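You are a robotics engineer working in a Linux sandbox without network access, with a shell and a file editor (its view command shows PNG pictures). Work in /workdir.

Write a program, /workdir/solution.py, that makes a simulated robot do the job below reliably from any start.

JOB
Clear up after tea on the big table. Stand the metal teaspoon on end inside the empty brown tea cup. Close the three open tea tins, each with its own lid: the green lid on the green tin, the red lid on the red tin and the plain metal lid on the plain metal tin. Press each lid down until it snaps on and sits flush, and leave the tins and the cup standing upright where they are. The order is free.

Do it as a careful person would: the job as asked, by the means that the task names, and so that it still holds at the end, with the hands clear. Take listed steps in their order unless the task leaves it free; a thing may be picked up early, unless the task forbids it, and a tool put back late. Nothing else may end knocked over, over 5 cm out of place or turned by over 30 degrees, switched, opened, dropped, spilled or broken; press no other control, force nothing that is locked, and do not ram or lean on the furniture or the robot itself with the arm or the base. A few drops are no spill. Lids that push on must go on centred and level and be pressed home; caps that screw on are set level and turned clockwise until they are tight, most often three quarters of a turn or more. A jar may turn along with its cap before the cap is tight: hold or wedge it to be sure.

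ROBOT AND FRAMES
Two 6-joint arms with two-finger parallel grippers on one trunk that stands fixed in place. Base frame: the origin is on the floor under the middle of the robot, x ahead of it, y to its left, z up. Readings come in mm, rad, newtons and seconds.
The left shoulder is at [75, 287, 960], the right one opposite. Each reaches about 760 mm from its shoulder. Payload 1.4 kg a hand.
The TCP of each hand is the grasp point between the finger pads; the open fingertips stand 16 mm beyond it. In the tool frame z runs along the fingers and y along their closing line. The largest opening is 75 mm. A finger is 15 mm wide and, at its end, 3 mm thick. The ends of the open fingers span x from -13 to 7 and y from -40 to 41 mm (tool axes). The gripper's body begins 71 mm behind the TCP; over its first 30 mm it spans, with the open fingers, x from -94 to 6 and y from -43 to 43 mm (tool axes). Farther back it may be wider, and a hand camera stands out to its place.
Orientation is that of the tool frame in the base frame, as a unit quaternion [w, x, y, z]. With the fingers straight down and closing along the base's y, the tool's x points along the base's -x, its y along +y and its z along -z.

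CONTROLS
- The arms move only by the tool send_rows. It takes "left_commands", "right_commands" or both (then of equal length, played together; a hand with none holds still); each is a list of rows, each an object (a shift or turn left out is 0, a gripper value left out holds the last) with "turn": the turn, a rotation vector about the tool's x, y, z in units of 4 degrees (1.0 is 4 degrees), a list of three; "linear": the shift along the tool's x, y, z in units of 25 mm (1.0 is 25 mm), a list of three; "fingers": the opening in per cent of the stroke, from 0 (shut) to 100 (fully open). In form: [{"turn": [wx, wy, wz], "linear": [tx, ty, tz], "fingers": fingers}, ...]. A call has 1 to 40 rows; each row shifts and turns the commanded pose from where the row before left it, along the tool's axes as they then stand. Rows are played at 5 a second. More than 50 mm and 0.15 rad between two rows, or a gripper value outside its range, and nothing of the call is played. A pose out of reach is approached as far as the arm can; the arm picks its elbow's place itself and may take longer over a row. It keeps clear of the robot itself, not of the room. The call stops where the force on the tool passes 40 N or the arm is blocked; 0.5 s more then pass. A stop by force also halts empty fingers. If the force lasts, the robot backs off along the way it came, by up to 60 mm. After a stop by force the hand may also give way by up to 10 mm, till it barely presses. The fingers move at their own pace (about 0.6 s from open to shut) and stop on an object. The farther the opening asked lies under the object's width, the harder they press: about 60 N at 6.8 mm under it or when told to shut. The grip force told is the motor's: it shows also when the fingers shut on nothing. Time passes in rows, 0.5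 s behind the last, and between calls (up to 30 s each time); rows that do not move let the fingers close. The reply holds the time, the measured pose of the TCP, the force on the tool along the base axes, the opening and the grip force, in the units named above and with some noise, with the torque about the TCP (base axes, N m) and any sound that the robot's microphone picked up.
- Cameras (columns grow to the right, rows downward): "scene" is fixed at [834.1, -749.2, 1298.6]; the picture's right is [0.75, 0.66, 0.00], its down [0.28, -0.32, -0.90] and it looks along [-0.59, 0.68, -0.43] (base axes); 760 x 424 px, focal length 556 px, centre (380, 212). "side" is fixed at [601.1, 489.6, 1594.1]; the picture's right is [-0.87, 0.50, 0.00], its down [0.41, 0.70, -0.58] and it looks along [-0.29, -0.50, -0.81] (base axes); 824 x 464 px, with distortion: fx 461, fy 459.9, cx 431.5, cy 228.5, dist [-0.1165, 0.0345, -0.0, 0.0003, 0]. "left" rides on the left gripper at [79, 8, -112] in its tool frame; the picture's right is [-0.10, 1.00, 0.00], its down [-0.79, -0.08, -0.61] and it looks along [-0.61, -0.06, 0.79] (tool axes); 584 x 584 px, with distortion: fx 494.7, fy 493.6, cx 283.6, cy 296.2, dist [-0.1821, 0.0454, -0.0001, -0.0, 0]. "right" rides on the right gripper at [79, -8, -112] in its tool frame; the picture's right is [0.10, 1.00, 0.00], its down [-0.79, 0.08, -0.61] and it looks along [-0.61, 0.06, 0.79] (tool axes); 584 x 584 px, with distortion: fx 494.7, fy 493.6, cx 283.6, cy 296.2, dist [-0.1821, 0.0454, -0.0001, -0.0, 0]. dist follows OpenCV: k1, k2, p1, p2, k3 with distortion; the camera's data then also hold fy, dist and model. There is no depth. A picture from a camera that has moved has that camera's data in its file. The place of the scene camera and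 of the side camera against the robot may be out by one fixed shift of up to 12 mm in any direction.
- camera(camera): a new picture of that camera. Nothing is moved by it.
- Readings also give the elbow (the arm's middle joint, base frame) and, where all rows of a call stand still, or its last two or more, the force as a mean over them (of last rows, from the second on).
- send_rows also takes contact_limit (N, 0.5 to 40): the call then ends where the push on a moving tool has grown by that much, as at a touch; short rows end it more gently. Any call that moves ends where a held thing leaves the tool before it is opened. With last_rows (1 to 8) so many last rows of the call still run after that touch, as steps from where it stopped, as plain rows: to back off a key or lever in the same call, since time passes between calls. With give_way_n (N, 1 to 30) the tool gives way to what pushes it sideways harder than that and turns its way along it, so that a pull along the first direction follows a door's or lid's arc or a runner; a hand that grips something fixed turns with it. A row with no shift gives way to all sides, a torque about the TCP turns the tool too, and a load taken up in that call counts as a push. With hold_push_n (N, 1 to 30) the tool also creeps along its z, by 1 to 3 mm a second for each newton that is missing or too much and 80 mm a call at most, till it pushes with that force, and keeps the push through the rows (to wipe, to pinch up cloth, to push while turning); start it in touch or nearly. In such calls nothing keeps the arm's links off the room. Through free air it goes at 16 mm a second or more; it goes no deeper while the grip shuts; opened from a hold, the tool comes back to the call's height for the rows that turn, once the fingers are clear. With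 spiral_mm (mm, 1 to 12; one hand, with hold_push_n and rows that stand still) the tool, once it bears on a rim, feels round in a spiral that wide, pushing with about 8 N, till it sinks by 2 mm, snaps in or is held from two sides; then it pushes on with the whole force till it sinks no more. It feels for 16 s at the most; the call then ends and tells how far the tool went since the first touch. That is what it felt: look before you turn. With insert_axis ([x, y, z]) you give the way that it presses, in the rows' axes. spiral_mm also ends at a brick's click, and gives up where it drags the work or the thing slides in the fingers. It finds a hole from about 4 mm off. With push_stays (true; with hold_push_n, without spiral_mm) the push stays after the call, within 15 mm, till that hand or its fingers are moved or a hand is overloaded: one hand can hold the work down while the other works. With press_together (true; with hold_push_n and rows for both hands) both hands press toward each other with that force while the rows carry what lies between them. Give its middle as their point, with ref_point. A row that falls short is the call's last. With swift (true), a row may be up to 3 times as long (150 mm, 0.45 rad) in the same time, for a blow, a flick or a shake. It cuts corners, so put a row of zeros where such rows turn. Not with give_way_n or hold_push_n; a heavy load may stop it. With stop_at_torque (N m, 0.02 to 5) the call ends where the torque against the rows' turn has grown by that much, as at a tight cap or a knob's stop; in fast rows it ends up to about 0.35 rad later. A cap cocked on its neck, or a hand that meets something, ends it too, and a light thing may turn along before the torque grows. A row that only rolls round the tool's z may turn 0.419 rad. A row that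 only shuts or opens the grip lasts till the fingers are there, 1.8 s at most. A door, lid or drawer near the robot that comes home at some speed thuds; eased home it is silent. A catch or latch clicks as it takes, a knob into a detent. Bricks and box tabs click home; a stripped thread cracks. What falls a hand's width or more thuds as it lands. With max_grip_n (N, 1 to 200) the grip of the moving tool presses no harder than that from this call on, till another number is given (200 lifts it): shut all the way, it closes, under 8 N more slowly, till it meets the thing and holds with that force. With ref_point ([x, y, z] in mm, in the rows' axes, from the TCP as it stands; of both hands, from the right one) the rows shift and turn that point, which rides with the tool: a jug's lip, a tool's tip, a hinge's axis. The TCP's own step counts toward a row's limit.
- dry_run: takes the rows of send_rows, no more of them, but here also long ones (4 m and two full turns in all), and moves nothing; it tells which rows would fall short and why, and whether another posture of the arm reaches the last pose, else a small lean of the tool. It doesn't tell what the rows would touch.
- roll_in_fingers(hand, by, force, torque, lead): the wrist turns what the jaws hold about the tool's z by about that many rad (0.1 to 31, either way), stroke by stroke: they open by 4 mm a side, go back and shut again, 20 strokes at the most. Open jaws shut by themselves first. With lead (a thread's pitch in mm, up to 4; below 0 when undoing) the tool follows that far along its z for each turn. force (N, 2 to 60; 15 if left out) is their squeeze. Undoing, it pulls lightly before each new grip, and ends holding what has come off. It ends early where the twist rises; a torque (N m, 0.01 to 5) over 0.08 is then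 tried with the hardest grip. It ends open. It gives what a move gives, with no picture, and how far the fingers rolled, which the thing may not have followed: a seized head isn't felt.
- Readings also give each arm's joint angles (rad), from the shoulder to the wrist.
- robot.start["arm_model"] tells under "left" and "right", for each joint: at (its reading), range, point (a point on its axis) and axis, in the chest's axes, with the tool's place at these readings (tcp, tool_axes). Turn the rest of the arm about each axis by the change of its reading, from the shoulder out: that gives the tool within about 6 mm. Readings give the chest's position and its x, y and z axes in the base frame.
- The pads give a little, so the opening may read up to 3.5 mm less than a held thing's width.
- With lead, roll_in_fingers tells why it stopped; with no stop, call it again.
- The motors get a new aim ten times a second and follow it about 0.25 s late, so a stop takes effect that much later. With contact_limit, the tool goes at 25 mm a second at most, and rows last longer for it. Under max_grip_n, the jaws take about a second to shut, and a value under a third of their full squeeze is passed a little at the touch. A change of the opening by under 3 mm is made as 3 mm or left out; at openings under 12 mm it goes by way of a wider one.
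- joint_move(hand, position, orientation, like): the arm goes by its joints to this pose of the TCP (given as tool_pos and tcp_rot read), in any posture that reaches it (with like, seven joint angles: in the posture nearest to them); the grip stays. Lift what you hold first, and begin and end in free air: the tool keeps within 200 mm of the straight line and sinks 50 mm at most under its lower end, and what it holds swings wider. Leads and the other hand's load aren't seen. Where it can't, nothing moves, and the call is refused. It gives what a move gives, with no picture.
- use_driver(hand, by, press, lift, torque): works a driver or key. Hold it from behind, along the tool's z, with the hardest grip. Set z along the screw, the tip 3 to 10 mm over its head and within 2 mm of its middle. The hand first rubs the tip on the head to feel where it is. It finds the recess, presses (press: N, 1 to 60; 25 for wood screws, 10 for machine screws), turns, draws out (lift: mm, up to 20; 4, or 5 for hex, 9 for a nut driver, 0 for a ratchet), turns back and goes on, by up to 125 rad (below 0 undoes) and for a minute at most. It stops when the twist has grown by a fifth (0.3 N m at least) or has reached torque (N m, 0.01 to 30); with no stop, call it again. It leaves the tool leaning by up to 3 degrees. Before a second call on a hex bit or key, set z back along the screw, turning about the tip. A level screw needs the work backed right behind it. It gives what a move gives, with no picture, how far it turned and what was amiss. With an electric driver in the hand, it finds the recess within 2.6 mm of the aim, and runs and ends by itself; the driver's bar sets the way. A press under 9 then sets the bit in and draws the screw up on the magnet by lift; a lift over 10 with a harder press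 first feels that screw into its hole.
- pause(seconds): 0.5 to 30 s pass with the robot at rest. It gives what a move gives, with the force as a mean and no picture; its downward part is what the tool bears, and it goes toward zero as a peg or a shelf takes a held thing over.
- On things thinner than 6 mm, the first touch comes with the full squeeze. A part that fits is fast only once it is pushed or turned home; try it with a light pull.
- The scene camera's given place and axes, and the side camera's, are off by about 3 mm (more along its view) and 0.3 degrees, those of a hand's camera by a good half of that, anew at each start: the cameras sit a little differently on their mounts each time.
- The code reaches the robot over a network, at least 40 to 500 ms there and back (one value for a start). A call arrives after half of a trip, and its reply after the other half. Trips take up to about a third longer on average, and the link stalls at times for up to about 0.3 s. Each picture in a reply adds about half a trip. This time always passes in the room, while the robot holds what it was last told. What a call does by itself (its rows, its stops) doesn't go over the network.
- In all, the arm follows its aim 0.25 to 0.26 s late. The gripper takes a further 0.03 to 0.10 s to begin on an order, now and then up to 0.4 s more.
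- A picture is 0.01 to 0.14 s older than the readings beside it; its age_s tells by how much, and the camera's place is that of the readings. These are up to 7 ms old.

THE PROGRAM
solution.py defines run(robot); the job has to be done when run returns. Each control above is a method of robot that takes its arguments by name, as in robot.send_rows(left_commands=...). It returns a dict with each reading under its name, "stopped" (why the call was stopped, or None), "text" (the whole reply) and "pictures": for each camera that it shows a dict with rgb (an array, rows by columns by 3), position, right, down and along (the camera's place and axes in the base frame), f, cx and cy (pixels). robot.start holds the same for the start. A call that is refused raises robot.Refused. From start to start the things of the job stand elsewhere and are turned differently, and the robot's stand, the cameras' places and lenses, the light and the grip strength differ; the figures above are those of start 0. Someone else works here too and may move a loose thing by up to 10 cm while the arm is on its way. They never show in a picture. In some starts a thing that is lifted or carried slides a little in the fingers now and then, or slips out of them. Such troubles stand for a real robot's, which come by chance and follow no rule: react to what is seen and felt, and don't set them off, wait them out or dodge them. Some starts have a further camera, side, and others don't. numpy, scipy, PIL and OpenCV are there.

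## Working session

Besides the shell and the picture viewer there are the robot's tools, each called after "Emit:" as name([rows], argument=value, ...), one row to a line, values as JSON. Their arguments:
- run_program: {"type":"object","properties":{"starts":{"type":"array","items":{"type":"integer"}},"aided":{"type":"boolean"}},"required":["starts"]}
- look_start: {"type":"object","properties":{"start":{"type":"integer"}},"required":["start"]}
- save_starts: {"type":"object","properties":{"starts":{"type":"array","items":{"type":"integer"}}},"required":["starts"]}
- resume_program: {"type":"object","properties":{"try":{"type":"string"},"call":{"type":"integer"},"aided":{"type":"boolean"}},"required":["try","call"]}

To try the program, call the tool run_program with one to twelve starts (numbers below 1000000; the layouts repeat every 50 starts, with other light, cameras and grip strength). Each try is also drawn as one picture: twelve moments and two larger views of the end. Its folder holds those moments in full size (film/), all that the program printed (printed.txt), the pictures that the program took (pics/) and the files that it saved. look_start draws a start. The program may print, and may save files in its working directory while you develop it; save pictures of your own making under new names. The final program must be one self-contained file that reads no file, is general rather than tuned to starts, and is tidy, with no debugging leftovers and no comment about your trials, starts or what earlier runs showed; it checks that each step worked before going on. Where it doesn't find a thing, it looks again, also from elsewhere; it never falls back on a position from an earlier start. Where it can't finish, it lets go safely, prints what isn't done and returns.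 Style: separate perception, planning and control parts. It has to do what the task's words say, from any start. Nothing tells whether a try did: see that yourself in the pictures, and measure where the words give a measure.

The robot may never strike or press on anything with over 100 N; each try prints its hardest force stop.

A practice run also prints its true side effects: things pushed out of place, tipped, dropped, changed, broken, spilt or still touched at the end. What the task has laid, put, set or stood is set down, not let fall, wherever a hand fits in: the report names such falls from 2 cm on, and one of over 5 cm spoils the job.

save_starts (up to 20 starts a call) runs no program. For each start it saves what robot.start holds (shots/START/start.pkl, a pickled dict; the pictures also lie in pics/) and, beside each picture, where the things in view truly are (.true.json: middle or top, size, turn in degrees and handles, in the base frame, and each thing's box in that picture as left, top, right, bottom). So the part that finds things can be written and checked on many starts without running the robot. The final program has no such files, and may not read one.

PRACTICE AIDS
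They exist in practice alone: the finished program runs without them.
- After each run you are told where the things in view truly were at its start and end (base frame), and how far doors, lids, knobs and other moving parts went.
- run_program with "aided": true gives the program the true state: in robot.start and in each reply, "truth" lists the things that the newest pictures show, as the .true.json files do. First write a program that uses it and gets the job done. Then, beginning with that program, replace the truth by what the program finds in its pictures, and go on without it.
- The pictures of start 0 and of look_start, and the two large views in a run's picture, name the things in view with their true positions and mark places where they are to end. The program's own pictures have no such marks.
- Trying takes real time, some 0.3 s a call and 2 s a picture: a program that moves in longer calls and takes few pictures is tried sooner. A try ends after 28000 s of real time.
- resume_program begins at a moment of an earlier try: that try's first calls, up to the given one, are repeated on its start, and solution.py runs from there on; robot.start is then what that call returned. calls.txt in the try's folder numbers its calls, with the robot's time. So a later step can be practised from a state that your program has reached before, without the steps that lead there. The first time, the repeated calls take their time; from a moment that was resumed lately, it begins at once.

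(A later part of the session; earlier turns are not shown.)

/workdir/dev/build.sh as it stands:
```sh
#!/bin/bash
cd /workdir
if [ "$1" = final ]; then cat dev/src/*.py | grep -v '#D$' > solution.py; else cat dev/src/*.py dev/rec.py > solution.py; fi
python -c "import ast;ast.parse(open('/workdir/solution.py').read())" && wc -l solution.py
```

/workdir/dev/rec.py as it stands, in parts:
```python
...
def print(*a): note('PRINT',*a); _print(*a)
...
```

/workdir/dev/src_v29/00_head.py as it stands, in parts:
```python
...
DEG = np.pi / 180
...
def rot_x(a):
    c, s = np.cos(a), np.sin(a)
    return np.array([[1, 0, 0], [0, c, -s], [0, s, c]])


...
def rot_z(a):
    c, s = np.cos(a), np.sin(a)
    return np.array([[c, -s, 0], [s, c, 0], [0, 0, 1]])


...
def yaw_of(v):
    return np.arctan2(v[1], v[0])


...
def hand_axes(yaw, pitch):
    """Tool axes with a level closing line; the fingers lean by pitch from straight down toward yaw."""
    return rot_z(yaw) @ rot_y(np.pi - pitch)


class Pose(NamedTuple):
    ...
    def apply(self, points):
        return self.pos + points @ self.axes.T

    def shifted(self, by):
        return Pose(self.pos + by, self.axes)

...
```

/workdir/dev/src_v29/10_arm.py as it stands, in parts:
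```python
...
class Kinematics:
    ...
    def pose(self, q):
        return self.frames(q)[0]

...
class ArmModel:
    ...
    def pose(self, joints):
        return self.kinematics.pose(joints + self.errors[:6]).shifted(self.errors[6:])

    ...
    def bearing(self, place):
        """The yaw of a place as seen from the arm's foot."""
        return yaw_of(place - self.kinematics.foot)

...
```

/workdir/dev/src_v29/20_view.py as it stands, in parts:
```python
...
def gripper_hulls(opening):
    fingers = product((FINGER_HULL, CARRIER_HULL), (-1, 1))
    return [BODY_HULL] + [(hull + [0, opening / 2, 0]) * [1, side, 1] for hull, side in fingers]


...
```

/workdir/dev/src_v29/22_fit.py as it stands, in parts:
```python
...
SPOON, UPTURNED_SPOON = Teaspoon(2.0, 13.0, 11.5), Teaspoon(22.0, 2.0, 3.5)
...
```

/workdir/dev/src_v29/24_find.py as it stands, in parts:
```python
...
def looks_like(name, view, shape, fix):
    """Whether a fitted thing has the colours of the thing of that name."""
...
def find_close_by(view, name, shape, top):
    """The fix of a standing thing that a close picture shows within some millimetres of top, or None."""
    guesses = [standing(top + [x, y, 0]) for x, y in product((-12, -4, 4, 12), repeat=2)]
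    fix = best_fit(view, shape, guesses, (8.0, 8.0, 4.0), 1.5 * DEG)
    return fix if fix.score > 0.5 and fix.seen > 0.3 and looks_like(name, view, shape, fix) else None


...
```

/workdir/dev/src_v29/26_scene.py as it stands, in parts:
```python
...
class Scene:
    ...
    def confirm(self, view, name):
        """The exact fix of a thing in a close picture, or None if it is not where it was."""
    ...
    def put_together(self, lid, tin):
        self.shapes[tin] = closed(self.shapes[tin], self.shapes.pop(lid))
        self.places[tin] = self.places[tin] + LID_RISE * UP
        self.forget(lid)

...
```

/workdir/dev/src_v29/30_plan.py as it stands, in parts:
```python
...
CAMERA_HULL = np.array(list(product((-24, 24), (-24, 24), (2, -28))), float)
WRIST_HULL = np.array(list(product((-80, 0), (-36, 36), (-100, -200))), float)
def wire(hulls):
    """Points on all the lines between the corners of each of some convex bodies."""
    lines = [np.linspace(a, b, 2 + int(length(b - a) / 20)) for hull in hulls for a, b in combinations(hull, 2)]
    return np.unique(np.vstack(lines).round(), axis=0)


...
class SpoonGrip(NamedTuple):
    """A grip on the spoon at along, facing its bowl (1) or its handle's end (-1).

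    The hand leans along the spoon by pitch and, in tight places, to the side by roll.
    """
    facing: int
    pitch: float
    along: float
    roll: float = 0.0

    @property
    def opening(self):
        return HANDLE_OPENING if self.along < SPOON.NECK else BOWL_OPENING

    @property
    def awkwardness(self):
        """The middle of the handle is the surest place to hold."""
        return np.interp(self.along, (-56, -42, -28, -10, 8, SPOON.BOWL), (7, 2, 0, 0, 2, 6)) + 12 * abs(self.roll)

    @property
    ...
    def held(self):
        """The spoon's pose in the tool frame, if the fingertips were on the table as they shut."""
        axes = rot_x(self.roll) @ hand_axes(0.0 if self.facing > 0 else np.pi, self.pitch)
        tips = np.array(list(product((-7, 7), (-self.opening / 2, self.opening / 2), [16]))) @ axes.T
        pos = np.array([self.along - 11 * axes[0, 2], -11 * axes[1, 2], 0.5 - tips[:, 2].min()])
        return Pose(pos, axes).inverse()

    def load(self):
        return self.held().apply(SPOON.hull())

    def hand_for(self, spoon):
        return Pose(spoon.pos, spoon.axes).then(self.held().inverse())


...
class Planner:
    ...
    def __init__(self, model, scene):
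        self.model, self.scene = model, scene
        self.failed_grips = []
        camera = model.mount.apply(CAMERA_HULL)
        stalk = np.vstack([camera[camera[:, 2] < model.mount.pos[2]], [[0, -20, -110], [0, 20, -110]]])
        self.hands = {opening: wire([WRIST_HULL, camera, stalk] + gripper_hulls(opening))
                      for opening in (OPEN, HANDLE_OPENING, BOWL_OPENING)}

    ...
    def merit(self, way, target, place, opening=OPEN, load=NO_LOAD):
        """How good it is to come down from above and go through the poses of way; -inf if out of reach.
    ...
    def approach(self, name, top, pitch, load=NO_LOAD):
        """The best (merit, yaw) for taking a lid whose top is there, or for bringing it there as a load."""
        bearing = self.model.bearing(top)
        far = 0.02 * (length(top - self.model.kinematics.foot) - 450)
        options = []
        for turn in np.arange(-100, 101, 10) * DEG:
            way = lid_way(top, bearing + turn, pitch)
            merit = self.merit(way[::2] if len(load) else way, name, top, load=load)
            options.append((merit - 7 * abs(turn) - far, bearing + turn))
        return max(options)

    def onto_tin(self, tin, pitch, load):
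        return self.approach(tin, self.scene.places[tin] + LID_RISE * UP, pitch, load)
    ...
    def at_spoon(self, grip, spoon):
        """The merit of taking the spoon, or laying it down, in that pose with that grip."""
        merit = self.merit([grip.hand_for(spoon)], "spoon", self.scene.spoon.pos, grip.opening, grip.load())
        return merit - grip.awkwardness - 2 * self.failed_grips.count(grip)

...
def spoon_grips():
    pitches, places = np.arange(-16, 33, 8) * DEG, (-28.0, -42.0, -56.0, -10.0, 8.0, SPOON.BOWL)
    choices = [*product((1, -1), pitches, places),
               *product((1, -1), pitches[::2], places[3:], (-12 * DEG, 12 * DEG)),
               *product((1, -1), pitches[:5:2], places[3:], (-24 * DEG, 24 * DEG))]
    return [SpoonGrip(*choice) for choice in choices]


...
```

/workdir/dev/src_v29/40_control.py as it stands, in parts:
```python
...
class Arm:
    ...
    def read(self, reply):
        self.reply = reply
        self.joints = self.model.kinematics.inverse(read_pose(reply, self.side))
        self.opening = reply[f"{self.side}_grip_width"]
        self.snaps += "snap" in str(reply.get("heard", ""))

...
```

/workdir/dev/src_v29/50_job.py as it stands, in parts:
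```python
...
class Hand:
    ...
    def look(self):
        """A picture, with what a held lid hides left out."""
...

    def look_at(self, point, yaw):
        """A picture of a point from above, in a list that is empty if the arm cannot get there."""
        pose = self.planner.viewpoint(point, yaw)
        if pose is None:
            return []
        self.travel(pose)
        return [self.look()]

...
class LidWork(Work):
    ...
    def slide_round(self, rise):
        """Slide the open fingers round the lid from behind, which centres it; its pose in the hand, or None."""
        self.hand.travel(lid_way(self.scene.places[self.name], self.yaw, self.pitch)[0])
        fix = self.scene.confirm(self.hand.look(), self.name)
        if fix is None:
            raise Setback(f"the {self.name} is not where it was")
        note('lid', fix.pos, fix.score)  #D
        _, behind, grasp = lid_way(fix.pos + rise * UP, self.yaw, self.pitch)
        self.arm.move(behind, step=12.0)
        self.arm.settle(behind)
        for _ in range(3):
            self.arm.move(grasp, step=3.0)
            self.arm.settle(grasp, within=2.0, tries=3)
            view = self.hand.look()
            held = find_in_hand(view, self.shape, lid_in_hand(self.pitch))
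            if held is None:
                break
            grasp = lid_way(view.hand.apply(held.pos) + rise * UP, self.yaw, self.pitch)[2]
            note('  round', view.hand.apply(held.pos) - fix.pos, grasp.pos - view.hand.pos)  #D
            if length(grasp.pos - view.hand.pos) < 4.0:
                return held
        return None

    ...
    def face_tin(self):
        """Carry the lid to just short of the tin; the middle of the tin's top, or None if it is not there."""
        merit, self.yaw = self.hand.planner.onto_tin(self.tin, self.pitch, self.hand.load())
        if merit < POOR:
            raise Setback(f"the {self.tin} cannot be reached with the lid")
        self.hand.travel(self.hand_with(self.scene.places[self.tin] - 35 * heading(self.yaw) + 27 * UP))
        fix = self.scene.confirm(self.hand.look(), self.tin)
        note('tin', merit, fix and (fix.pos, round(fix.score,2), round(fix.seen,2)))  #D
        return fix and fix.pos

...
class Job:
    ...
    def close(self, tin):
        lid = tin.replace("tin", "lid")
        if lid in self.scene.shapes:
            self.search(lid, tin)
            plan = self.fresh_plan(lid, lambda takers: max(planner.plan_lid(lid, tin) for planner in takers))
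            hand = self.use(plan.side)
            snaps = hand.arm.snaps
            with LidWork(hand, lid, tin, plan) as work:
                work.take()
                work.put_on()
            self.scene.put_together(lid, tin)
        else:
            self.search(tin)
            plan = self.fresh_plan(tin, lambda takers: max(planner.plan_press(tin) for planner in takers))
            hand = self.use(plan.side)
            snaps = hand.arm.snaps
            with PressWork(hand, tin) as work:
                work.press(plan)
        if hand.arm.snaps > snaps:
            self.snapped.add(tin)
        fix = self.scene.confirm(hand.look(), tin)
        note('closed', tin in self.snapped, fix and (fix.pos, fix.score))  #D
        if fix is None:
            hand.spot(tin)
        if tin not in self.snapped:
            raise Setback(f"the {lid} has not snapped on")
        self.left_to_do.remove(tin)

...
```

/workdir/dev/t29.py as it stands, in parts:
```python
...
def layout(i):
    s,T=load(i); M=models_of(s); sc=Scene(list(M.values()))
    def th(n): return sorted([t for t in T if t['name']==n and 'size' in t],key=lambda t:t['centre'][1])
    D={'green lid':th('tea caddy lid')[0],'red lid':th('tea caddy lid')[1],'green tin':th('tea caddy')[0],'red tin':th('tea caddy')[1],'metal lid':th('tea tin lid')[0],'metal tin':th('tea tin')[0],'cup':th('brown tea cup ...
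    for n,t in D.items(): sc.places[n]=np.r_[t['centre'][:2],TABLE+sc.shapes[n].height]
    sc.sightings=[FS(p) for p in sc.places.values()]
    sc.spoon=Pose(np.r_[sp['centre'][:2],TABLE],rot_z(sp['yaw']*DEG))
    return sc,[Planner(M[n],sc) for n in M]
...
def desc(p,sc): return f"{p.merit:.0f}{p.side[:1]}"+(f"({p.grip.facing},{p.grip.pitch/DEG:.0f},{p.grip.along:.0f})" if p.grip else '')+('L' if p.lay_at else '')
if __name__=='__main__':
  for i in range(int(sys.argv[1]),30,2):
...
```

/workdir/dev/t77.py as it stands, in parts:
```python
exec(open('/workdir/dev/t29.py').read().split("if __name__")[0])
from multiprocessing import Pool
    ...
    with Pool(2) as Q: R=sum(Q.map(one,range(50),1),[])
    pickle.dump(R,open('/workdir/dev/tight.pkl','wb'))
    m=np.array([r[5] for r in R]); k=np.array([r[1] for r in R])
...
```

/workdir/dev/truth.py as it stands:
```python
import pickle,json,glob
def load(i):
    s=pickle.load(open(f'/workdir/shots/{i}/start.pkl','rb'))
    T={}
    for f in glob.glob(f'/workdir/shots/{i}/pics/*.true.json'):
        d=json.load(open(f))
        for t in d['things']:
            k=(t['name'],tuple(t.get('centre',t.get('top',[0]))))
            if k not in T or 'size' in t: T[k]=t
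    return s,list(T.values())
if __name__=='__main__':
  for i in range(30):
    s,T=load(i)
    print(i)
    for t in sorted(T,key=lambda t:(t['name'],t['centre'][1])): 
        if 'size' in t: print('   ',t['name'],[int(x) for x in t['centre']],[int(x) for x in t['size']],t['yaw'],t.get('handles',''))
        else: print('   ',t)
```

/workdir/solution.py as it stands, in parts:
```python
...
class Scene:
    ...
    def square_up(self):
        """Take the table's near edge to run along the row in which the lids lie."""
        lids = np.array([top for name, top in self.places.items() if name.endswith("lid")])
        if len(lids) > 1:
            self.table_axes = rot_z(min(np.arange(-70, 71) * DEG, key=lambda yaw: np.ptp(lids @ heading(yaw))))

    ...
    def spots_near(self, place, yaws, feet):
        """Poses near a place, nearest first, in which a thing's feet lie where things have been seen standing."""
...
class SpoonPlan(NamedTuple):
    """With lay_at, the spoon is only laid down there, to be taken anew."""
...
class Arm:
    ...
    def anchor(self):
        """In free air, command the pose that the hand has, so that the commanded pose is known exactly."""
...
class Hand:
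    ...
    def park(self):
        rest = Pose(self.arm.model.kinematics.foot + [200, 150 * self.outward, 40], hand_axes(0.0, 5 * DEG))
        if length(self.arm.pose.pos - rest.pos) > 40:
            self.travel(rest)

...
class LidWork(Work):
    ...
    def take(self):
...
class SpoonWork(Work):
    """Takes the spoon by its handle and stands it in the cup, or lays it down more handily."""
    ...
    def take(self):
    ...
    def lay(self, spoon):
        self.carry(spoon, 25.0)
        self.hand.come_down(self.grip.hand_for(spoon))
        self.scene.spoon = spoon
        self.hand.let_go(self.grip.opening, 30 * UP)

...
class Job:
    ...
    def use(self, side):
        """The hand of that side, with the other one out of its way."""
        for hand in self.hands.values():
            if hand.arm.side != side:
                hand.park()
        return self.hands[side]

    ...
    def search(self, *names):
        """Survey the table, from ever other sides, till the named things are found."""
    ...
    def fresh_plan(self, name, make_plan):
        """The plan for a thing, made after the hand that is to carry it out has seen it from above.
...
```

```bash
cd /workdir && cat > dev/t79.py <<'EOF'
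exec(open('/workdir/dev/t29.py').read().split("if __name__")[0])
from multiprocessing import Pool
R=[r for r in pickle.load(open('/workdir/dev/tight.pkl','rb')) if r[5]<1]+[(40,99,np.array([451,-12,740.]),-170*DEG,11,-99)]
def one(r):
    sc,P=layout(r[0])
    for c in ('green','red','metal'): sc.put_together(c+' lid',c+' tin')
    sc.spoon=sp=Pose(r[2],rot_z(r[3]))
    for p in P: p.hands[0.0]=wire([WRIST_HULL,p.model.mount.apply(CAMERA_HULL)]+gripper_hulls(0.0))
    g0=max((p.at_spoon(g,sp),g) for g in spoon_grips() for p in P)
    sk=[]
    for p,f,pitch,skew,roll in product(P,(1,-1),(-16,0,16,32),(-45,-22,22,45),(0,)):
        g=SpoonGrip(f,pitch*DEG,SPOON.BOWL); c=sp.apply(np.array([SPOON.BOWL,0,0]))
        h=g.hand_for(sp); h=Pose(c+rot_z(skew*DEG)@(h.pos-c),rot_z(skew*DEG)@h.axes)
        sk.append((p.merit([h],'spoon',sp.pos,50.0),f,pitch,skew))
    pl=[]
    for p,along,turn,pitch in product(P,(SPOON.END+12,SPOON.BOWL),range(-120,121,20),(0,15,30)):
        tip=sp.apply(np.array([along,0,3.])); ax=hand_axes(p.model.bearing(tip)+turn*DEG,pitch*DEG); h=Pose(tip-ax@[0,0,16],ax)
        sh=60*np.sign(along)*sp.axes[:,0]
        pl.append((p.merit([h,h.shifted(sh/2),h.shifted(sh)],'spoon',sp.pos,0.0),along,turn,pitch))
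    b=max(pl); sp2=sp.shifted(60*np.sign(b[1])*sp.axes[:,0]); sc.spoon=sp2
    g2=max(p.at_spoon(g,sp2) for g in spoon_grips() for p in P)
    return f"{r[0]} {r[1]} {r[2][:2].round()} yaw {r[3]/DEG:.0f} gap {r[4]:.0f} | grip {g0[0]:.0f} (al {g0[1].along:.0f} roll {g0[1].roll/DEG:.0f}) | skew {max(sk)[0]:.0f} {max(sk)[1:]} | pull {b[0]:.0f} {b[1:]} then {g2:.0f}"
if __name__=='__main__':
    with Pool(2) as Q: print('\n'.join(Q.map(one,R,1)))
EOF
OMP_NUM_THREADS=1 OPENBLAS_NUM_THREADS=1 timeout 570 python dev/t79.py
```

```text
0 2 [495. -39.] yaw 91 gap 6 | grip 1 (al -10 roll -24) | skew 4 (-1, -16, -45) | pull -17 (47.5, 40, 30) then -22
0 15 [494. -91.] yaw 91 gap 5 | grip -3 (al 8 roll -24) | skew 2 (-1, 32, 45) | pull -10 (47.5, 40, 30) then -0
3 3 [470.  34.] yaw 178 gap 8 | grip -5 (al 48 roll 0) | skew 17 (1, -16, -22) | pull 17 (47.5, -60, 0) then 12
3 4 [496.  27.] yaw 178 gap 16 | grip -6 (al 48 roll -12) | skew 17 (1, -16, 45) | pull 6 (47.5, -60, 0) then 9
3 12 [506. -66.] yaw 178 gap 27 | grip -3 (al 8 roll 24) | skew 2 (1, -16, -45) | pull 0 (47.5, -20, 30) then 8
3 15 [505.  26.] yaw 178 gap 16 | grip -10 (al 48 roll -24) | skew 17 (1, -16, 45) | pull 3 (47.5, -60, 0) then 5
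3 16 [475.  30.] yaw 178 gap 12 | grip -3 (al 8 roll -24) | skew 17 (1, -16, -22) | pull 14 (47.5, -60, 0) then 12
3 21 [470. -81.] yaw 178 gap 12 | grip -4 (al 8 roll 24) | skew 12 (-1, 32, -45) | pull 11 (47.5, 100, 0) then 11
4 9 [567. -79.] yaw -6 gap 15 | grip -18 (al -10 roll -12) | skew -47 (1, 32, 22) | pull -11 (-58.0, 80, 15) then -7
4 12 [561. -69.] yaw -6 gap 24 | grip -6 (al -10 roll -12) | skew -41 (1, 32, 22) | pull -3 (-58.0, -20, 30) then 2
4 15 [547. -78.] yaw -6 gap 15 | grip -15 (al -10 roll -12) | skew -37 (1, 32, -22) | pull 1 (-58.0, 40, 0) then -3
4 19 [549. -64.] yaw -6 gap 28 | grip -2 (al -10 roll -12) | skew -29 (1, 32, -22) | pull 7 (-58.0, -20, 30) then 5
11 1 [549. -15.] yaw 179 gap 43 | grip -3 (al 48 roll 0) | skew 17 (-1, 32, -45) | pull 18 (47.5, 60, 30) then 16
11 2 [523. -57.] yaw 179 gap 18 | grip -3 (al 48 roll 12) | skew 16 (-1, 32, -45) | pull 16 (47.5, 0, 30) then 15
11 6 [515. -66.] yaw 179 gap 9 | grip -3 (al 48 roll 0) | skew 18 (-1, 32, -22) | pull 18 (47.5, 60, 0) then 14
11 10 [530. -31.] yaw 179 gap 44 | grip 1 (al 48 roll 12) | skew 18 (-1, 32, -45) | pull 18 (47.5, 60, 30) then 16
11 16 [562. -14.] yaw 179 gap 42 | grip -6 (al 8 roll 0) | skew 13 (-1, 32, 45) | pull 15 (47.5, 0, 30) then 13
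11 19 [534. -39.] yaw 179 gap 37 | grip -0 (al 48 roll 12) | skew 18 (-1, 32, -45) | pull 18 (47.5, -80, 30) then 16
11 21 [554.  -8.] yaw 179 gap 36 | grip -8 (al -10 roll -12) | skew 18 (-1, 32, 45) | pull 17 (47.5, 20, 30) then 15
11 24 [549. -70.] yaw 179 gap 7 | grip -20 (al 48 roll 24) | skew 1 (1, -16, -45) | pull 0 (47.5, 60, 0) then 1
18 5 [484.  -4.] yaw 4 gap 12 | grip -2 (al -10 roll -12) | skew -41 (1, 32, -22) | pull 18 (-58.0, 100, 0) then 18
19 12 [496.  10.] yaw 91 gap 9 | grip -1 (al -42 roll 0) | skew 3 (-1, 32, 45) | pull 0 (47.5, -20, 30) then 5
20 6 [489.  56.] yaw -97 gap 6 | grip -5 (al 8 roll 24) | skew -7 (-1, 32, -45) | pull -8 (-58.0, 120, 0) then -7
22 22 [396.  79.] yaw 119 gap 16 | grip 1 (al -10 roll -24) | skew 17 (1, -16, 45) | pull 0 (47.5, 20, 30) then 9
22 23 [398. -22.] yaw 119 gap 5 | grip 0 (al 8 roll -12) | skew 15 (-1, 32, 22) | pull 13 (47.5, 0, 30) then 11
28 2 [469. -62.] yaw -176 gap 21 | grip -4 (al 48 roll 12) | skew 16 (-1, 32, -45) | pull 15 (47.5, -60, 30) then 15
28 6 [477. -42.] yaw -176 gap 41 | grip 1 (al 48 roll 12) | skew 18 (1, -16, 22) | pull 18 (47.5, 0, 30) then 16
28 7 [472. -56.] yaw -176 gap 27 | grip -1 (al 8 roll 12) | skew 18 (-1, 32, -45) | pull 15 (47.5, 0, 30) then 15
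28 14 [469.  -4.] yaw -176 gap 8 | grip -2 (al -10 roll -12) | skew 18 (1, -16, 45) | pull 18 (47.5, 80, 30) then 18
29 7 [527. -34.] yaw -164 gap 34 | grip -3 (al -10 roll 0) | skew 8 (1, -16, -45) | pull 3 (47.5, 60, 30) then 8
29 10 [523.   8.] yaw -164 gap 22 | grip -1 (al 48 roll -12) | skew 17 (1, -16, 22) | pull 13 (47.5, 0, 30) then 9
29 11 [517. -35.] yaw -164 gap 35 | grip -1 (al 48 roll 12) | skew 3 (1, -16, -45) | pull 6 (47.5, -20, 30) then 13
29 15 [501. -40.] yaw -164 gap 37 | grip -0 (al 48 roll 12) | skew 8 (-1, 0, 45) | pull 10 (47.5, -20, 30) then 15
29 17 [532. -40.] yaw -164 gap 26 | grip -2 (al -10 roll 12) | skew 6 (1, -16, -45) | pull -5 (47.5, 60, 30) then 4
29 20 [529.  24.] yaw -164 gap 8 | grip -7 (al 48 roll -12) | skew 17 (1, -16, 22) | pull 2 (47.5, -100, 0) then -1
29 22 [519. -47.] yaw -164 gap 23 | grip -2 (al 8 roll 12) | skew -0 (1, -16, -45) | pull -3 (47.5, 40, 0) then 7
30 6 [504.  50.] yaw 175 gap 16 | grip -10 (al 8 roll 24) | skew 4 (1, -16, -22) | pull 0 (47.5, 100, 0) then 6
30 12 [522.  49.] yaw 175 gap 15 | grip -8 (al -10 roll 12) | skew -4 (1, -16, -22) | pull -4 (47.5, 80, 0) then -0
33 24 [506. -85.] yaw -164 gap 5 | grip -2 (al 48 roll 0) | skew 18 (-1, 32, -22) | pull 18 (47.5, 80, 0) then 18
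34 9 [512. -74.] yaw 152 gap 7 | grip -1 (al 8 roll 12) | skew 18 (-1, 32, 45) | pull 18 (47.5, 60, 30) then 18
34 17 [513. -75.] yaw 152 gap 6 | grip -2 (al 8 roll 12) | skew 18 (-1, 32, -22) | pull 18 (47.5, 60, 30) then 18
38 20 [426.  29.] yaw 170 gap 16 | grip -1 (al 48 roll -12) | skew 18 (1, -16, -22) | pull 18 (47.5, -20, 30) then 16
39 24 [ 453. -188.] yaw 87 gap 6 | grip 1 (al -10 roll -24) | skew -11 (1, -16, 45) | pull -10 (-58.0, 0, 30) then 1
40 1 [480. -28.] yaw -166 gap 25 | grip -5 (al 48 roll 0) | skew 14 (1, -16, 22) | pull 2 (47.5, -20, 30) then 5
40 3 [436. -26.] yaw -166 gap 12 | grip -3 (al 8 roll 0) | skew 17 (1, -16, 22) | pull 15 (47.5, 0, 30) then 14
40 4 [470. -42.] yaw -166 gap 37 | grip -0 (al 48 roll 0) | skew 12 (1, -16, 22) | pull 10 (47.5, 20, 30) then 6
40 10 [448. -71.] yaw -166 gap 38 | grip 1 (al 48 roll 12) | skew 4 (-1, 32, -45) | pull 10 (47.5, 0, 30) then 13
40 12 [457. -94.] yaw -166 gap 14 | grip -8 (al -10 roll 24) | skew 1 (1, -16, -45) | pull -2 (47.5, 60, 0) then 7
40 15 [442. -91.] yaw -166 gap 26 | grip -2 (al 48 roll 12) | skew 2 (1, -16, -45) | pull 1 (47.5, 40, 0) then 13
40 18 [454. -88.] yaw -166 gap 20 | grip -5 (al -10 roll 24) | skew 2 (1, -16, -45) | pull -2 (47.5, 40, 0) then 11
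40 20 [448. -74.] yaw -166 gap 35 | grip -0 (al 48 roll 12) | skew 4 (-1, 32, -45) | pull 9 (47.5, 0, 30) then 15
40 21 [440. -29.] yaw -166 gap 16 | grip -1 (al 48 roll 0) | skew 17 (1, -16, 22) | pull 15 (47.5, 20, 30) then 15
44 6 [ 441. -104.] yaw -108 gap 15 | grip 0 (al 48 roll 24) | skew 6 (1, -16, 22) | pull -2 (47.5, -120, 0) then 7
44 15 [ 442. -102.] yaw -108 gap 15 | grip 1 (al 48 roll 24) | skew 4 (1, -16, 22) | pull -4 (47.5, -120, 0) then 7
48 11 [481. -41.] yaw 17 gap 9 | grip -4 (al -56 roll 0) | skew -41 (1, 32, -22) | pull 18 (-58.0, 40, 30) then 16
48 17 [482. -35.] yaw 17 gap 15 | grip -1 (al -56 roll 0) | skew -35 (1, 32, -22) | pull 18 (-58.0, 40, 30) then 17
40 99 [451. -12.] yaw -170 gap 11 | grip -11 (al 48 roll -12) | skew 17 (1, -16, 22) | pull 6 (47.5, -40, 0) then 2
```

```bash
cd /workdir && cp -r dev/src dev/src_v29b && python - <<'EOF'
import re
p='dev/src/30_plan.py'; s=open(p).read()
s=s.replace('''    The hand leans along the spoon by pitch and, in tight places, to the side by roll.
    """
    facing: int
    pitch: float
    along: float
    roll: float = 0.0
''','''    The hand leans along the spoon by pitch. In tight places it also leans to the side by roll,
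    or stands turned about the upright by skew.
    """
    facing: int
    pitch: float
    along: float
    roll: float = 0.0
    skew: float = 0.0
''')
s=s.replace('''        return np.interp(self.along, (-56, -42, -28, -10, 8, SPOON.BOWL), (7, 2, 0, 0, 2, 6)) + 12 * abs(self.roll)
''','''        place = np.interp(self.along, (-56, -42, -28, -10, 8, SPOON.BOWL), (7, 2, 0, 0, 2, 6))
        return place + 12 * abs(self.roll) + 8 * abs(self.skew)
''')
s=s.replace('''        axes = rot_x(self.roll) @ hand_axes(0.0 if self.facing > 0 else np.pi, self.pitch)
''','''        axes = rot_z(self.skew) @ rot_x(self.roll) @ hand_axes(0.0 if self.facing > 0 else np.pi, self.pitch)
''')
s=s.replace('''               *product((1, -1), pitches[:5:2], places[3:], (-24 * DEG, 24 * DEG))]
''','''               *product((1, -1), pitches[:5:2], places[3:], (-24 * DEG, 24 * DEG)),
               *product((1, -1), pitches[::2], [SPOON.BOWL], [0.0], np.array([-45, -22, 22, 45]) * DEG)]
''')
s=s.replace('''        self.failed_grips = []
''','''        self.failed_grips, self.tried_yaws = [], []
''')
s=s.replace('''        """The best (merit, yaw) for taking a lid whose top is there, or for bringing it there as a load."""
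        bearing''','''        """The best (merit, yaw) for taking a lid whose top is there, or for bringing it there as a load.

        Where there is room, a further try comes from another side, and so sees the thing in another light.
        """
        def repeats(yaw):
            return sum(thing == name and abs(yaw - tried) < 15 * DEG for thing, tried in self.tried_yaws)

        bearing''')
s=s.replace('''            options.append((merit - 7 * abs(turn) - far, bearing + turn))
        return max(options)
''','''            options.append((merit - 7 * abs(turn) - far, bearing + turn))
        roomy = [(merit, yaw) for merit, yaw in options if merit > 0] or [max(options)]
        return max(roomy, key=lambda option: option[0] - 8 * repeats(option[1]))
''')
open(p,'w').write(s)

p='dev/src/24_find.py'; s=open(p).read()
s=s.replace('''    """The fix of a standing thing that a close picture shows within some millimetres of top, or None."""
''','''    """The fix of a standing thing that a close picture shows within some millimetres of top, or None.

    Glare may hide its colour at this flat angle, so a very good fit counts without it.
    """
''')
s=s.replace('''    return fix if fix.score > 0.5 and fix.seen > 0.3 and looks_like(name, view, shape, fix) else None
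''','''    return fix if fix.seen > 0.3 and fix.score > (0.5 if looks_like(name, view, shape, fix) else 0.68) else None
''')
open(p,'w').write(s)

p='dev/src/50_job.py'; s=open(p).read()
s=s.replace('''    def look_at(self, point, yaw):
''','''    def confirm(self, name):
        """The exact fix of the thing that the hand faces, or None if it is not where it was."""
        self.planner.tried_yaws.append((name, yaw_of(self.arm.pose.axes[:, 2])))
        return self.scene.confirm(self.look(), name)

    def look_at(self, point, yaw):
''')
s=s.replace('self.scene.confirm(self.hand.look(), self.name)','self.hand.confirm(self.name)')
s=s.replace('self.scene.confirm(self.hand.look(), self.tin)','self.hand.confirm(self.tin)')
s=s.replace('self.scene.confirm(hand.look(), tin)','hand.confirm(tin)')
open(p,'w').write(s)
EOF
diff -r dev/src_v29b dev/src | head -120
cat > dev/t80.py <<'EOF'
exec(open('/workdir/dev/t29.py').read().split("if __name__")[0])
R=[r for r in pickle.load(open('/workdir/dev/tight.pkl','rb')) if r[5]<1 and r[0] in (4,18,48,20,39)]
for r in R:
    sc,P=layout(r[0])
    for c in ('green','red','metal'): sc.put_together(c+' lid',c+' tin')
    sc.spoon=sp=Pose(r[2],rot_z(r[3]))
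    out=[]
    for skews in ((0,),(-12,12),(-22,22),(-40,40)):
        sk=[]
        for p,f,pitch,skew,roll,al in product(P,(1,-1),(-16,0,16,32,40),skews,(0,),(-56,-42,-10)):
            g=SpoonGrip(f,pitch*DEG,al,0.0,skew*DEG); g0=SpoonGrip(f,pitch*DEG,al)
            sk.append((round(p.merit([g.hand_for(sp)],'spoon',sp.pos,28.0,g0.load()),0) ,p.model.side[0],f,pitch,skew,al))
        out.append(max(sk))
    print(r[0],r[1],r[2][:2].round(),round(r[3]/DEG),round(r[5]),*[f'{o[0]:.0f} {o[1:]}' for o in out])
EOF
python dev/t80.py
```

```text
diff -r dev/src_v29b/24_find.py dev/src/24_find.py
136c136,139
<     """The fix of a standing thing that a close picture shows within some millimetres of top, or None."""
---
>     """The fix of a standing thing that a close picture shows within some millimetres of top, or None.
> 
>     Glare may hide its colour at this flat angle, so a very good fit counts without it.
>     """
139c142
<     return fix if fix.score > 0.5 and fix.seen > 0.3 and looks_like(name, view, shape, fix) else None
---
>     return fix if fix.seen > 0.3 and fix.score > (0.5 if looks_like(name, view, shape, fix) else 0.68) else None
diff -r dev/src_v29b/30_plan.py dev/src/30_plan.py
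31c31,32
<     The hand leans along the spoon by pitch and, in tight places, to the side by roll.
---
>     The hand leans along the spoon by pitch. In tight places it also leans to the side by roll,
>     or stands turned about the upright by skew.
36a38
>     skew: float = 0.0
45c47,48
<         return np.interp(self.along, (-56, -42, -28, -10, 8, SPOON.BOWL), (7, 2, 0, 0, 2, 6)) + 12 * abs(self.roll)
---
>         place = np.interp(self.along, (-56, -42, -28, -10, 8, SPOON.BOWL), (7, 2, 0, 0, 2, 6))
>         return place + 12 * abs(self.roll) + 8 * abs(self.skew)
53c56
<         axes = rot_x(self.roll) @ hand_axes(0.0 if self.facing > 0 else np.pi, self.pitch)
---
>         axes = rot_z(self.skew) @ rot_x(self.roll) @ hand_axes(0.0 if self.facing > 0 else np.pi, self.pitch)
103c106
<         self.failed_grips = []
---
>         self.failed_grips, self.tried_yaws = [], []
152c155,161
<         """The best (merit, yaw) for taking a lid whose top is there, or for bringing it there as a load."""
---
>         """The best (merit, yaw) for taking a lid whose top is there, or for bringing it there as a load.
> 
>         Where there is room, a further try comes from another side, and so sees the thing in another light.
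>         """
>         def repeats(yaw):
>             return sum(thing == name and abs(yaw - tried) < 15 * DEG for thing, tried in self.tried_yaws)
> 
160c169,170
<         return max(options)
---
>         roomy = [(merit, yaw) for merit, yaw in options if merit > 0] or [max(options)]
>         return max(roomy, key=lambda option: option[0] - 8 * repeats(option[1]))
250c260,261
<                *product((1, -1), pitches[:5:2], places[3:], (-24 * DEG, 24 * DEG))]
---
>                *product((1, -1), pitches[:5:2], places[3:], (-24 * DEG, 24 * DEG)),
>                *product((1, -1), pitches[::2], [SPOON.BOWL], [0.0], np.array([-45, -22, 22, 45]) * DEG)]
diff -r dev/src_v29b/50_job.py dev/src/50_job.py
51a52,56
>     def confirm(self, name):
>         """The exact fix of the thing that the hand faces, or None if it is not where it was."""
>         self.planner.tried_yaws.append((name, yaw_of(self.arm.pose.axes[:, 2])))
>         return self.scene.confirm(self.look(), name)
> 
172c177
<         fix = self.scene.confirm(self.hand.look(), self.name)
---
>         fix = self.hand.confirm(self.name)
230c235
<         fix = self.scene.confirm(self.hand.look(), self.tin)
---
>         fix = self.hand.confirm(self.tin)
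280c285
<         fix = self.scene.confirm(self.hand.look(), self.name)
---
>         fix = self.hand.confirm(self.name)
466c471
<         fix = self.scene.confirm(hand.look(), tin)
---
>         fix = hand.confirm(tin)
4 9 [567. -79.] -6 -18 -21 ('r', 1, 40, 0, -56) -20 ('r', 1, 40, -12, -56) -17 ('r', 1, 40, -22, -56) -8 ('r', -1, -16, -40, -42)
4 12 [561. -69.] -6 -6 -16 ('r', 1, 40, 0, -56) -13 ('r', 1, 40, 12, -56) -6 ('r', 1, 40, -22, -56) -8 ('r', 1, 40, 40, -56)
4 15 [547. -78.] -6 -15 -14 ('r', 1, 40, 0, -56) -6 ('r', 1, 40, -12, -56) -2 ('l', -1, -16, 22, -56) -7 ('r', 1, 40, 40, -56)
4 19 [549. -64.] -6 -2 -7 ('r', 1, 40, 0, -56) -1 ('r', 1, 40, -12, -56) -3 ('r', 1, 40, -22, -56) 3 ('r', 1, 40, 40, -56)
18 5 [484.  -4.] 4 -2 4 ('r', 1, 40, 0, -42) 12 ('r', 1, 40, 12, -56) 14 ('r', 1, 40, 22, -56) 11 ('r', 1, 40, 40, -42)
20 6 [489.  56.] -97 -5 -6 ('l', -1, -16, 0, -56) -4 ('l', -1, -16, 12, -56) -8 ('l', 1, 40, 22, -42) -15 ('r', -1, 40, -40, -10)
39 24 [ 453. -188.] 87 1 -21 ('r', -1, 32, 0, -42) -8 ('r', 1, -16, 12, -42) -2 ('r', 1, -16, 22, -42) -5 ('r', -1, 40, 40, -56)
48 11 [481. -41.] 17 -4 3 ('r', 1, 40, 0, -42) 5 ('r', 1, 40, 12, -42) -8 ('r', 1, 40, 22, -42) -11 ('r', 1, 40, 40, -10)
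48 17 [482. -35.] 17 -1 6 ('r', 1, 40, 0, -42) -0 ('r', 1, 40, 12, -42) -8 ('r', 1, 40, 22, -10) -17 ('r', 1, 40, 40, -10)
```

```bash
cd /workdir && cat dev/weak.py | head -20; cat dev/sum.py; bash dev/build.sh
```

```text
_press = Hand.press
def _weak(self, seat):
    if self.held is None:
        return _press(self, seat)
    for f in (4, 4, 1, 1):
        self.arm.bear(seat, f)
Hand.press = _weak
import sys,re,os,pickle
exec(open('/workdir/dev/lib.py').read())
for run in sys.argv[1:]:
    N=open(run+'/notes.txt').read().split('\n'); o=[]; hooks=0; force=0
    for l in N:
        t=l.split('] ',1)[-1].strip(); w=t.split()
        if not w: continue
        if w[0]=='plan': o.append(f'|{w[1][0]}{w[2][0] if w[1]!="spoon" else "p"}'+(f'{w[3][0]}{float(w[4]):.0f}' if w[1]!='spoon' else f'{w[2][0]}{float(w[3]):.0f}'+('' if t.endswith('None)') else 'L')))
        elif w[0]=='hook': hooks+=1
        elif w[0]=='press': force=w[1]
        elif w[0]=='closed': o.append(f'h{hooks} F{force}'+('' if w[1]=='True' and w[2]!='None' else ' ?'+w[1]+w[2])); hooks=0
        elif w[0]=='handle': o.append('H'+w[1])
        elif w[0]=='into': o.append(f'c{float(w[2]):.0f}')
        elif w[0]=='tin' and w[-1]=='None': o.append('notin')
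        elif w[0]=='PRINT' and w[1]!='all': o.append('<'+t[6:60]+'>')
        elif w[0]=='LOST': o.append('LOST')
        elif w[0]=='survey': o.append('S')
        elif w[0]=='held':
            x=np.array(re.findall(r'-?\d+\.?\d*',t),float)
            if abs(x[3:]).max()>2.5: o.append(f'tilt{x[3:]}')
    print(os.path.basename(run),' '.join(o))
1829 solution.py
```

Emit:
run_program(starts=[440,404], aided=true)

```text
start 440: the program ran to its end; ended at 419 s after 203 calls; force stops 0; side effects: none; picture: runs/046_start440/film.png
truly, at the start (base frame, mm): tea caddy middle [466.0, -318.0, 794.0], turned -139.0 degrees; tea caddy middle [460.0, 35.0, 794.0], turned 86.0 degrees; tea tin middle [454.0, -156.0, 805.0], turned 94.0 degrees; teaspoon middle [389.0, -64.0, 747.0], turned -166.0 degrees; brown tea cup middle [424.0, 212.0, 779.0], turned 111.0 degrees; tea caddy lid middle [350.0, 90.0, 754.0], turned 90.0 degrees; tea tin lid middle [340.0, -170.0, 754.0], turned 90.0 degrees; tea caddy lid middle [350.0, -290.0, 754.0], turned 90.0 degrees; coffee mill crank middle [640.0, 202.0, 907.0], turned to -0.0 degrees (shut 0.0, open 360.0); takoyaki griddle switch middle [561.0, -390.0, 770.0], turned to -0.0 degrees (shut 0.0, open 20.0); sesame mortar middle [630.0, 40.0, 772.0], turned 90.0 degrees; green tea cup middle [600.0, -110.0, 779.0], turned 90.0 degrees
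truly, at the end (base frame, mm): tea caddy middle [462.0, -316.0, 794.0], turned -143.0 degrees; tea caddy middle [457.0, 40.0, 794.0], turned 80.0 degrees; tea tin middle [451.0, -157.0, 805.0], turned 94.0 degrees; teaspoon middle [422.0, 195.0, 805.0], turned 98.0 degrees; brown tea cup middle [424.0, 212.0, 779.0], turned 111.0 degrees; tea caddy lid middle [462.0, -316.0, 839.0], turned 127.0 degrees; tea tin lid middle [451.0, -157.0, 861.0], turned 85.0 degrees; kitchen timer middle [400.0, 785.0, 915.0], turned -180.0 degrees; takoyaki griddle switch middle [561.0, -390.0, 770.0], turned to -0.0 degrees (shut 0.0, open 20.0); pickle press screw middle [630.0, 521.0, 980.0], turned to 0.0 degrees (shut 0.0, open 2160.0); pickle press spindle middle [630.0, 530.0, 947.0], slid to 0.0 (shut 0.0, open 121.0); pickle press plate middle [630.0, 530.0, 875.0], slid to -0.0 (shut 0.0, open 25.0); pickle press middle [630.0, 530.0, 848.0], turned -90.0 degrees
truly, parts that move: coffee mill crank turns from 0 (shut) to 360 (open) degrees: -0 at the start, -0 to -0 on the way, -0 at the end; takoyaki griddle switch turns from 0 (shut) to 20 (open) degrees: -0 at the start, -0 to -0 on the way, -0 at the end; coffee mill drawer slides from 0 (shut) to 70 (open) mm: -0 at the start, -0 to -0 on the way, -0 at the end; pickle press screw turns from 0 (shut) to 2160 (open) degrees: 0 at the start, 0 to 0 on the way, 0 at the end; pickle press spindle slides from 0 (shut) to 121 (open) mm: 0 at the start, 0 to 0 on the way, 0 at the end; pickle press plate slides from 0 (shut) to 25 (open) mm: -0 at the start, -0 to -0 on the way, -0 at the end
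spoon: the spoon is not where it was
all done

start 404: the program ran to its end; ended at 443 s after 254 calls; force stops 0; side effects: none; picture: runs/046_start404/film.png
truly, at the start (base frame, mm): tea caddy middle [534.0, -262.0, 794.0], turned -162.0 degrees; tea caddy middle [518.0, 164.0, 794.0], turned -4.0 degrees; tea tin middle [537.0, -131.0, 805.0], turned -157.0 degrees; teaspoon middle [486.0, -49.0, 747.0], turned -6.0 degrees; brown tea cup middle [526.0, 316.0, 779.0], turned -161.0 degrees; tea caddy lid middle [400.0, 140.0, 754.0], turned 90.0 degrees; tea tin lid middle [390.0, -120.0, 754.0], turned 90.0 degrees; tea caddy lid middle [400.0, -240.0, 754.0], turned 90.0 degrees
truly, at the end (base frame, mm): tea caddy middle [531.0, -260.0, 794.0], turned -165.0 degrees; tea caddy middle [508.0, 168.0, 794.0], turned -13.0 degrees; tea tin middle [536.0, -132.0, 805.0], turned -157.0 degrees; teaspoon middle [530.0, 293.0, 809.0], turned 96.0 degrees; brown tea cup middle [526.0, 316.0, 779.0], turned -161.0 degrees; tea caddy lid middle [531.0, -260.0, 839.0], turned 83.0 degrees; tea caddy lid middle [508.0, 168.0, 839.0], turned 88.0 degrees; takoyaki griddle switch middle [611.0, -340.0, 770.0], turned to -0.0 degrees (shut 0.0, open 20.0); kitchen timer middle [450.0, 835.0, 915.0], turned -180.0 degrees; pickle press screw middle [680.0, 571.0, 980.0], turned to 0.0 degrees (shut 0.0, open 2160.0); tea tin lid middle [536.0, -132.0, 861.0], turned 80.0 degrees
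truly, parts that move: coffee mill crank turns from 0 (shut) to 360 (open) degrees: -0 at the start, -0 to -0 on the way, -0 at the end; coffee mill drawer slides from 0 (shut) to 70 (open) mm: -0 at the start, -0 to -0 on the way, -0 at the end; pickle press screw turns from 0 (shut) to 2160 (open) degrees: 0 at the start, 0 to 0 on the way, 0 at the end; pickle press spindle slides from 0 (shut) to 121 (open) mm: 0 at the start, 0 to 0 on the way, 0 at the end; pickle press plate slides from 0 (shut) to 25 (open) mm: -0 at the start, -0 to -0 on the way, -0 at the end; kitchen timer start key slides from 0 (shut) to 3 (open) mm: -0 at the start, -0 to -0 on the way, -0 at the end; takoyaki griddle switch turns from 0 (shut) to 20 (open) degrees: -0 at the start, -0 to -0 on the way, -0 at the end; portable gas stove cartridge lever slides from 0 (shut) to 30 (open) mm: 0 at the start, 0 to 0 on the way, 0 at the end
spoon: the fingers missed the spoon
spoon: stopped in row 6 (left hand): the held thing left the tool; the commanded pose is now the measured one
all done
```

```bash
cd /workdir && python dev/sum.py runs/046_start*; grep -n "plan spoon\|spoon close\|spoon grip\|PRINT\|spot spoon\|LOST\|!!" runs/046_start440/notes.txt runs/046_start404/notes.txt | cut -c1-260; ls runs | tail -5
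```

```text
046_start404 S |glr18 h5 F25 |mlr17 h6 F16 |rll16 h5 F19 |spl10 c15 <spoon: the fingers missed the spoon> |spl1L |spl6L |spl11 c15 LOST <spoon: stopped in row 6 (left hand): the held thing le> S |spl15 c15 H31.88
046_start440 S |mlr15 h6 F19 |glr16 h6 F13 |rll15 h6 F16 |spr12L |spl15 c15 <spoon: the spoon is not where it was> |spl9L |spl15 c15 H20.72
runs/046_start440/notes.txt:25:[51] !! None snap
runs/046_start440/notes.txt:48:[82] !! None snap
runs/046_start440/notes.txt:72:[120] !! None snap
runs/046_start440/notes.txt:75:[128] spot spoon [389.7 -60.9 740. ] 0 0
runs/046_start440/notes.txt:76:[128] plan spoon right 12.22 (SpoonGrip(facing=-1, pitch=0.5585053606381855, along=-10.0, roll=0.0, skew=0.0), (array([359.7, -60.4, 740. ]), -90.00000000000001))
runs/046_start440/notes.txt:77:[131]   spoon close [ 0.7  0.3 -0.6] 0.53 0.86
runs/046_start440/notes.txt:80:[137] spoon grip 5.80
runs/046_start440/notes.txt:84:[148] spot spoon [355.  -59.4 740. ] 0 0
runs/046_start440/notes.txt:85:[148] plan spoon left 15.34 (SpoonGrip(facing=1, pitch=0.2792526803190927, along=-42.0, roll=0.0, skew=0.0), None)
runs/046_start440/notes.txt:88:[154]   spoon close [ 1.   2.4 -0. ] 0.08 1.00
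runs/046_start440/notes.txt:89:[158] PRINT spoon: the spoon is not where it was
runs/046_start440/notes.txt:90:[160] spot spoon [ 384.5 -125.   740.1] 0 0
runs/046_start440/notes.txt:91:[160] plan spoon left 9.40 (SpoonGrip(facing=1, pitch=0.0, along=-10.0, roll=0.4188790204786391, skew=0.0), (array([ 354.5, -124.5,  740.1]), -90.00000000000001))
runs/046_start440/notes.txt:92:[163]   spoon close [ 0.8 -6.8  0.2] 0.68 0.80
runs/046_start440/notes.txt:95:[169] spoon grip 4.80
runs/046_start440/notes.txt:99:[178] spot spoon [ 357.  -114.4  740.1] 0 0
runs/046_start440/notes.txt:100:[178] plan spoon left 15.17 (SpoonGrip(facing=1, pitch=0.5585053606381855, along=-28.0, roll=0.0, skew=0.0), None)
runs/046_start440/notes.txt:103:[184]   spoon close [-6.  -5.1 -0.5] 0.59 1.00
runs/046_start440/notes.txt:106:[191] spoon grip 6.00
runs/046_start440/notes.txt:116:[203] PRINT all done
runs/046_start404/notes.txt:26:[51] !! None snap
runs/046_start404/notes.txt:50:[86] !! None snap
runs/046_start404/notes.txt:74:[122] !! None snap
runs/046_start404/notes.txt:77:[129] spot spoon [488.7 -46.  740. ] 0 0
runs/046_start404/notes.txt:78:[129] plan spoon left 10.10 (SpoonGrip(facing=1, pitch=0.5585053606381855, along=-28.0, roll=0.0, skew=0.0), None)
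runs/046_start404/notes.txt:81:[135]   spoon close [ 7.1 -5.6  0.2] 0.34 1.00
runs/046_start404/notes.txt:84:[145] PRINT spoon: the fingers missed the spoon
runs/046_start404/notes.txt:85:[147] spot spoon [542.7 -53.5 739.9] 0 0
runs/046_start404/notes.txt:86:[147] plan spoon left 1.00 (SpoonGrip(facing=1, pitch=0.2792526803190927, along=-10.0, roll=-0.4188790204786391, skew=0.0), (array([512.7, -53. , 739.9]), 0.0))
runs/046_start404/notes.txt:87:[150]   spoon close [ 1.8 -5.9 -0.3] 0.66 0.81
runs/046_start404/notes.txt:90:[156] spoon grip 1.90
runs/046_start404/notes.txt:94:[165] spot spoon [509.4 -50.1 740. ] 0 0
runs/046_start404/notes.txt:95:[165] plan spoon left 5.80 (SpoonGrip(facing=1, pitch=0.5585053606381855, along=-10.0, roll=-0.20943951023931956, skew=0.0), (array([479.4, -49.6, 740. ]), 0.0))
runs/046_start404/notes.txt:96:[168]   spoon close [ 3.  -1.2 -0.3] 0.67 0.85
runs/046_start404/notes.txt:99:[176] spoon grip 5.30
runs/046_start404/notes.txt:103:[187] spot spoon [478.9 -47.8 740. ] 0 0
runs/046_start404/notes.txt:104:[187] plan spoon left 11.14 (SpoonGrip(facing=1, pitch=0.4188790204786391, along=-42.0, roll=0.0, skew=0.0), None)
runs/046_start404/notes.txt:107:[193]   spoon close [-1.6 -2.5  0. ] 0.65 1.00
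runs/046_start404/notes.txt:110:[201] spoon grip 7.20
runs/046_start404/notes.txt:113:[203] !! stopped in row 6 (left hand): the held thing left the tool; the commanded pose is now the measured one None
runs/046_start404/notes.txt:114:[204] LOST spoon
runs/046_start404/notes.txt:115:[207] PRINT spoon: stopped in row 6 (left hand): the held thing left the tool; the commanded pose is now the measured one
runs/046_start404/notes.txt:117:[229] spot spoon [433.1 -48.7 739.8] 0 0
runs/046_start404/notes.txt:118:[229] plan spoon left 15.07 (SpoonGrip(facing=1, pitch=0.2792526803190927, along=-42.0, roll=0.0, skew=0.0), None)
runs/046_start404/notes.txt:121:[235]   spoon close [ 1.2 -0.1 -0.3] 0.62 1.00
runs/046_start404/notes.txt:124:[242] spoon grip 7.20
runs/046_start404/notes.txt:134:[254] PRINT all done
044_start428
044_start440
044_start446
046_start404
046_start440
```

```bash
cd /workdir && bash dev/build.sh && cat > dev/skew.py <<'EOF'

_grips = spoon_grips
def _do(self):
    global spoon_grips
    for hand in self.hands.values():
        hand.arm.anchor()
    self.search("spoon", *self.scene.shapes)
    self.scene.square_up()
    for skew in (45, -22, -45, 22, 45, -45):
        def make(takers):
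            sc = self.scene
            opts = [(p.at_spoon(g, sc.spoon), p, g) for p in takers for g in _grips() if abs(g.skew / DEG - skew) < 1]
            m, p, g = max(opts, key=lambda o: o[0])
            spots = list(sc.spots_near(sc.spoon.pos, [yaw_of(sc.spoon.axes[:, 0]) + k * DEG for k in (30, -30)], np.outer([SPOON.END, SPOON.BOWL], [1, 0, 0])))[:12] or [Pose(sc.spoon.pos, sc.spoon.axes)]
            spot = max(spots, key=lambda s: p.at_spoon(g, s))
            return SpoonPlan(min(m, p.at_spoon(g, spot)) - 10, p.model.side, g, spot)
        try:
            self.search("spoon")
            plan = self.fresh_plan("spoon", make)
            with SpoonWork(self.use(plan.side), plan.grip) as work:
                work.take()
                work.lay(plan.lay_at)
            work.hand.spot("spoon")
            print("skew", skew, "laid off by", (self.scene.spoon.pos - plan.lay_at.pos).round(), round(yaw_of((plan.lay_at.axes.T @ self.scene.spoon.axes)[:, 0]) / DEG), "upturned" if self.scene.spoon.shape is not SPOON else "")
        except Setback as e:
            print("skew", skew, e)
    for hand in self.hands.values():
        hand.park()
Job.do = _do
EOF
cat dev/skew.py >> solution.py
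```

```text
1829 solution.py
```

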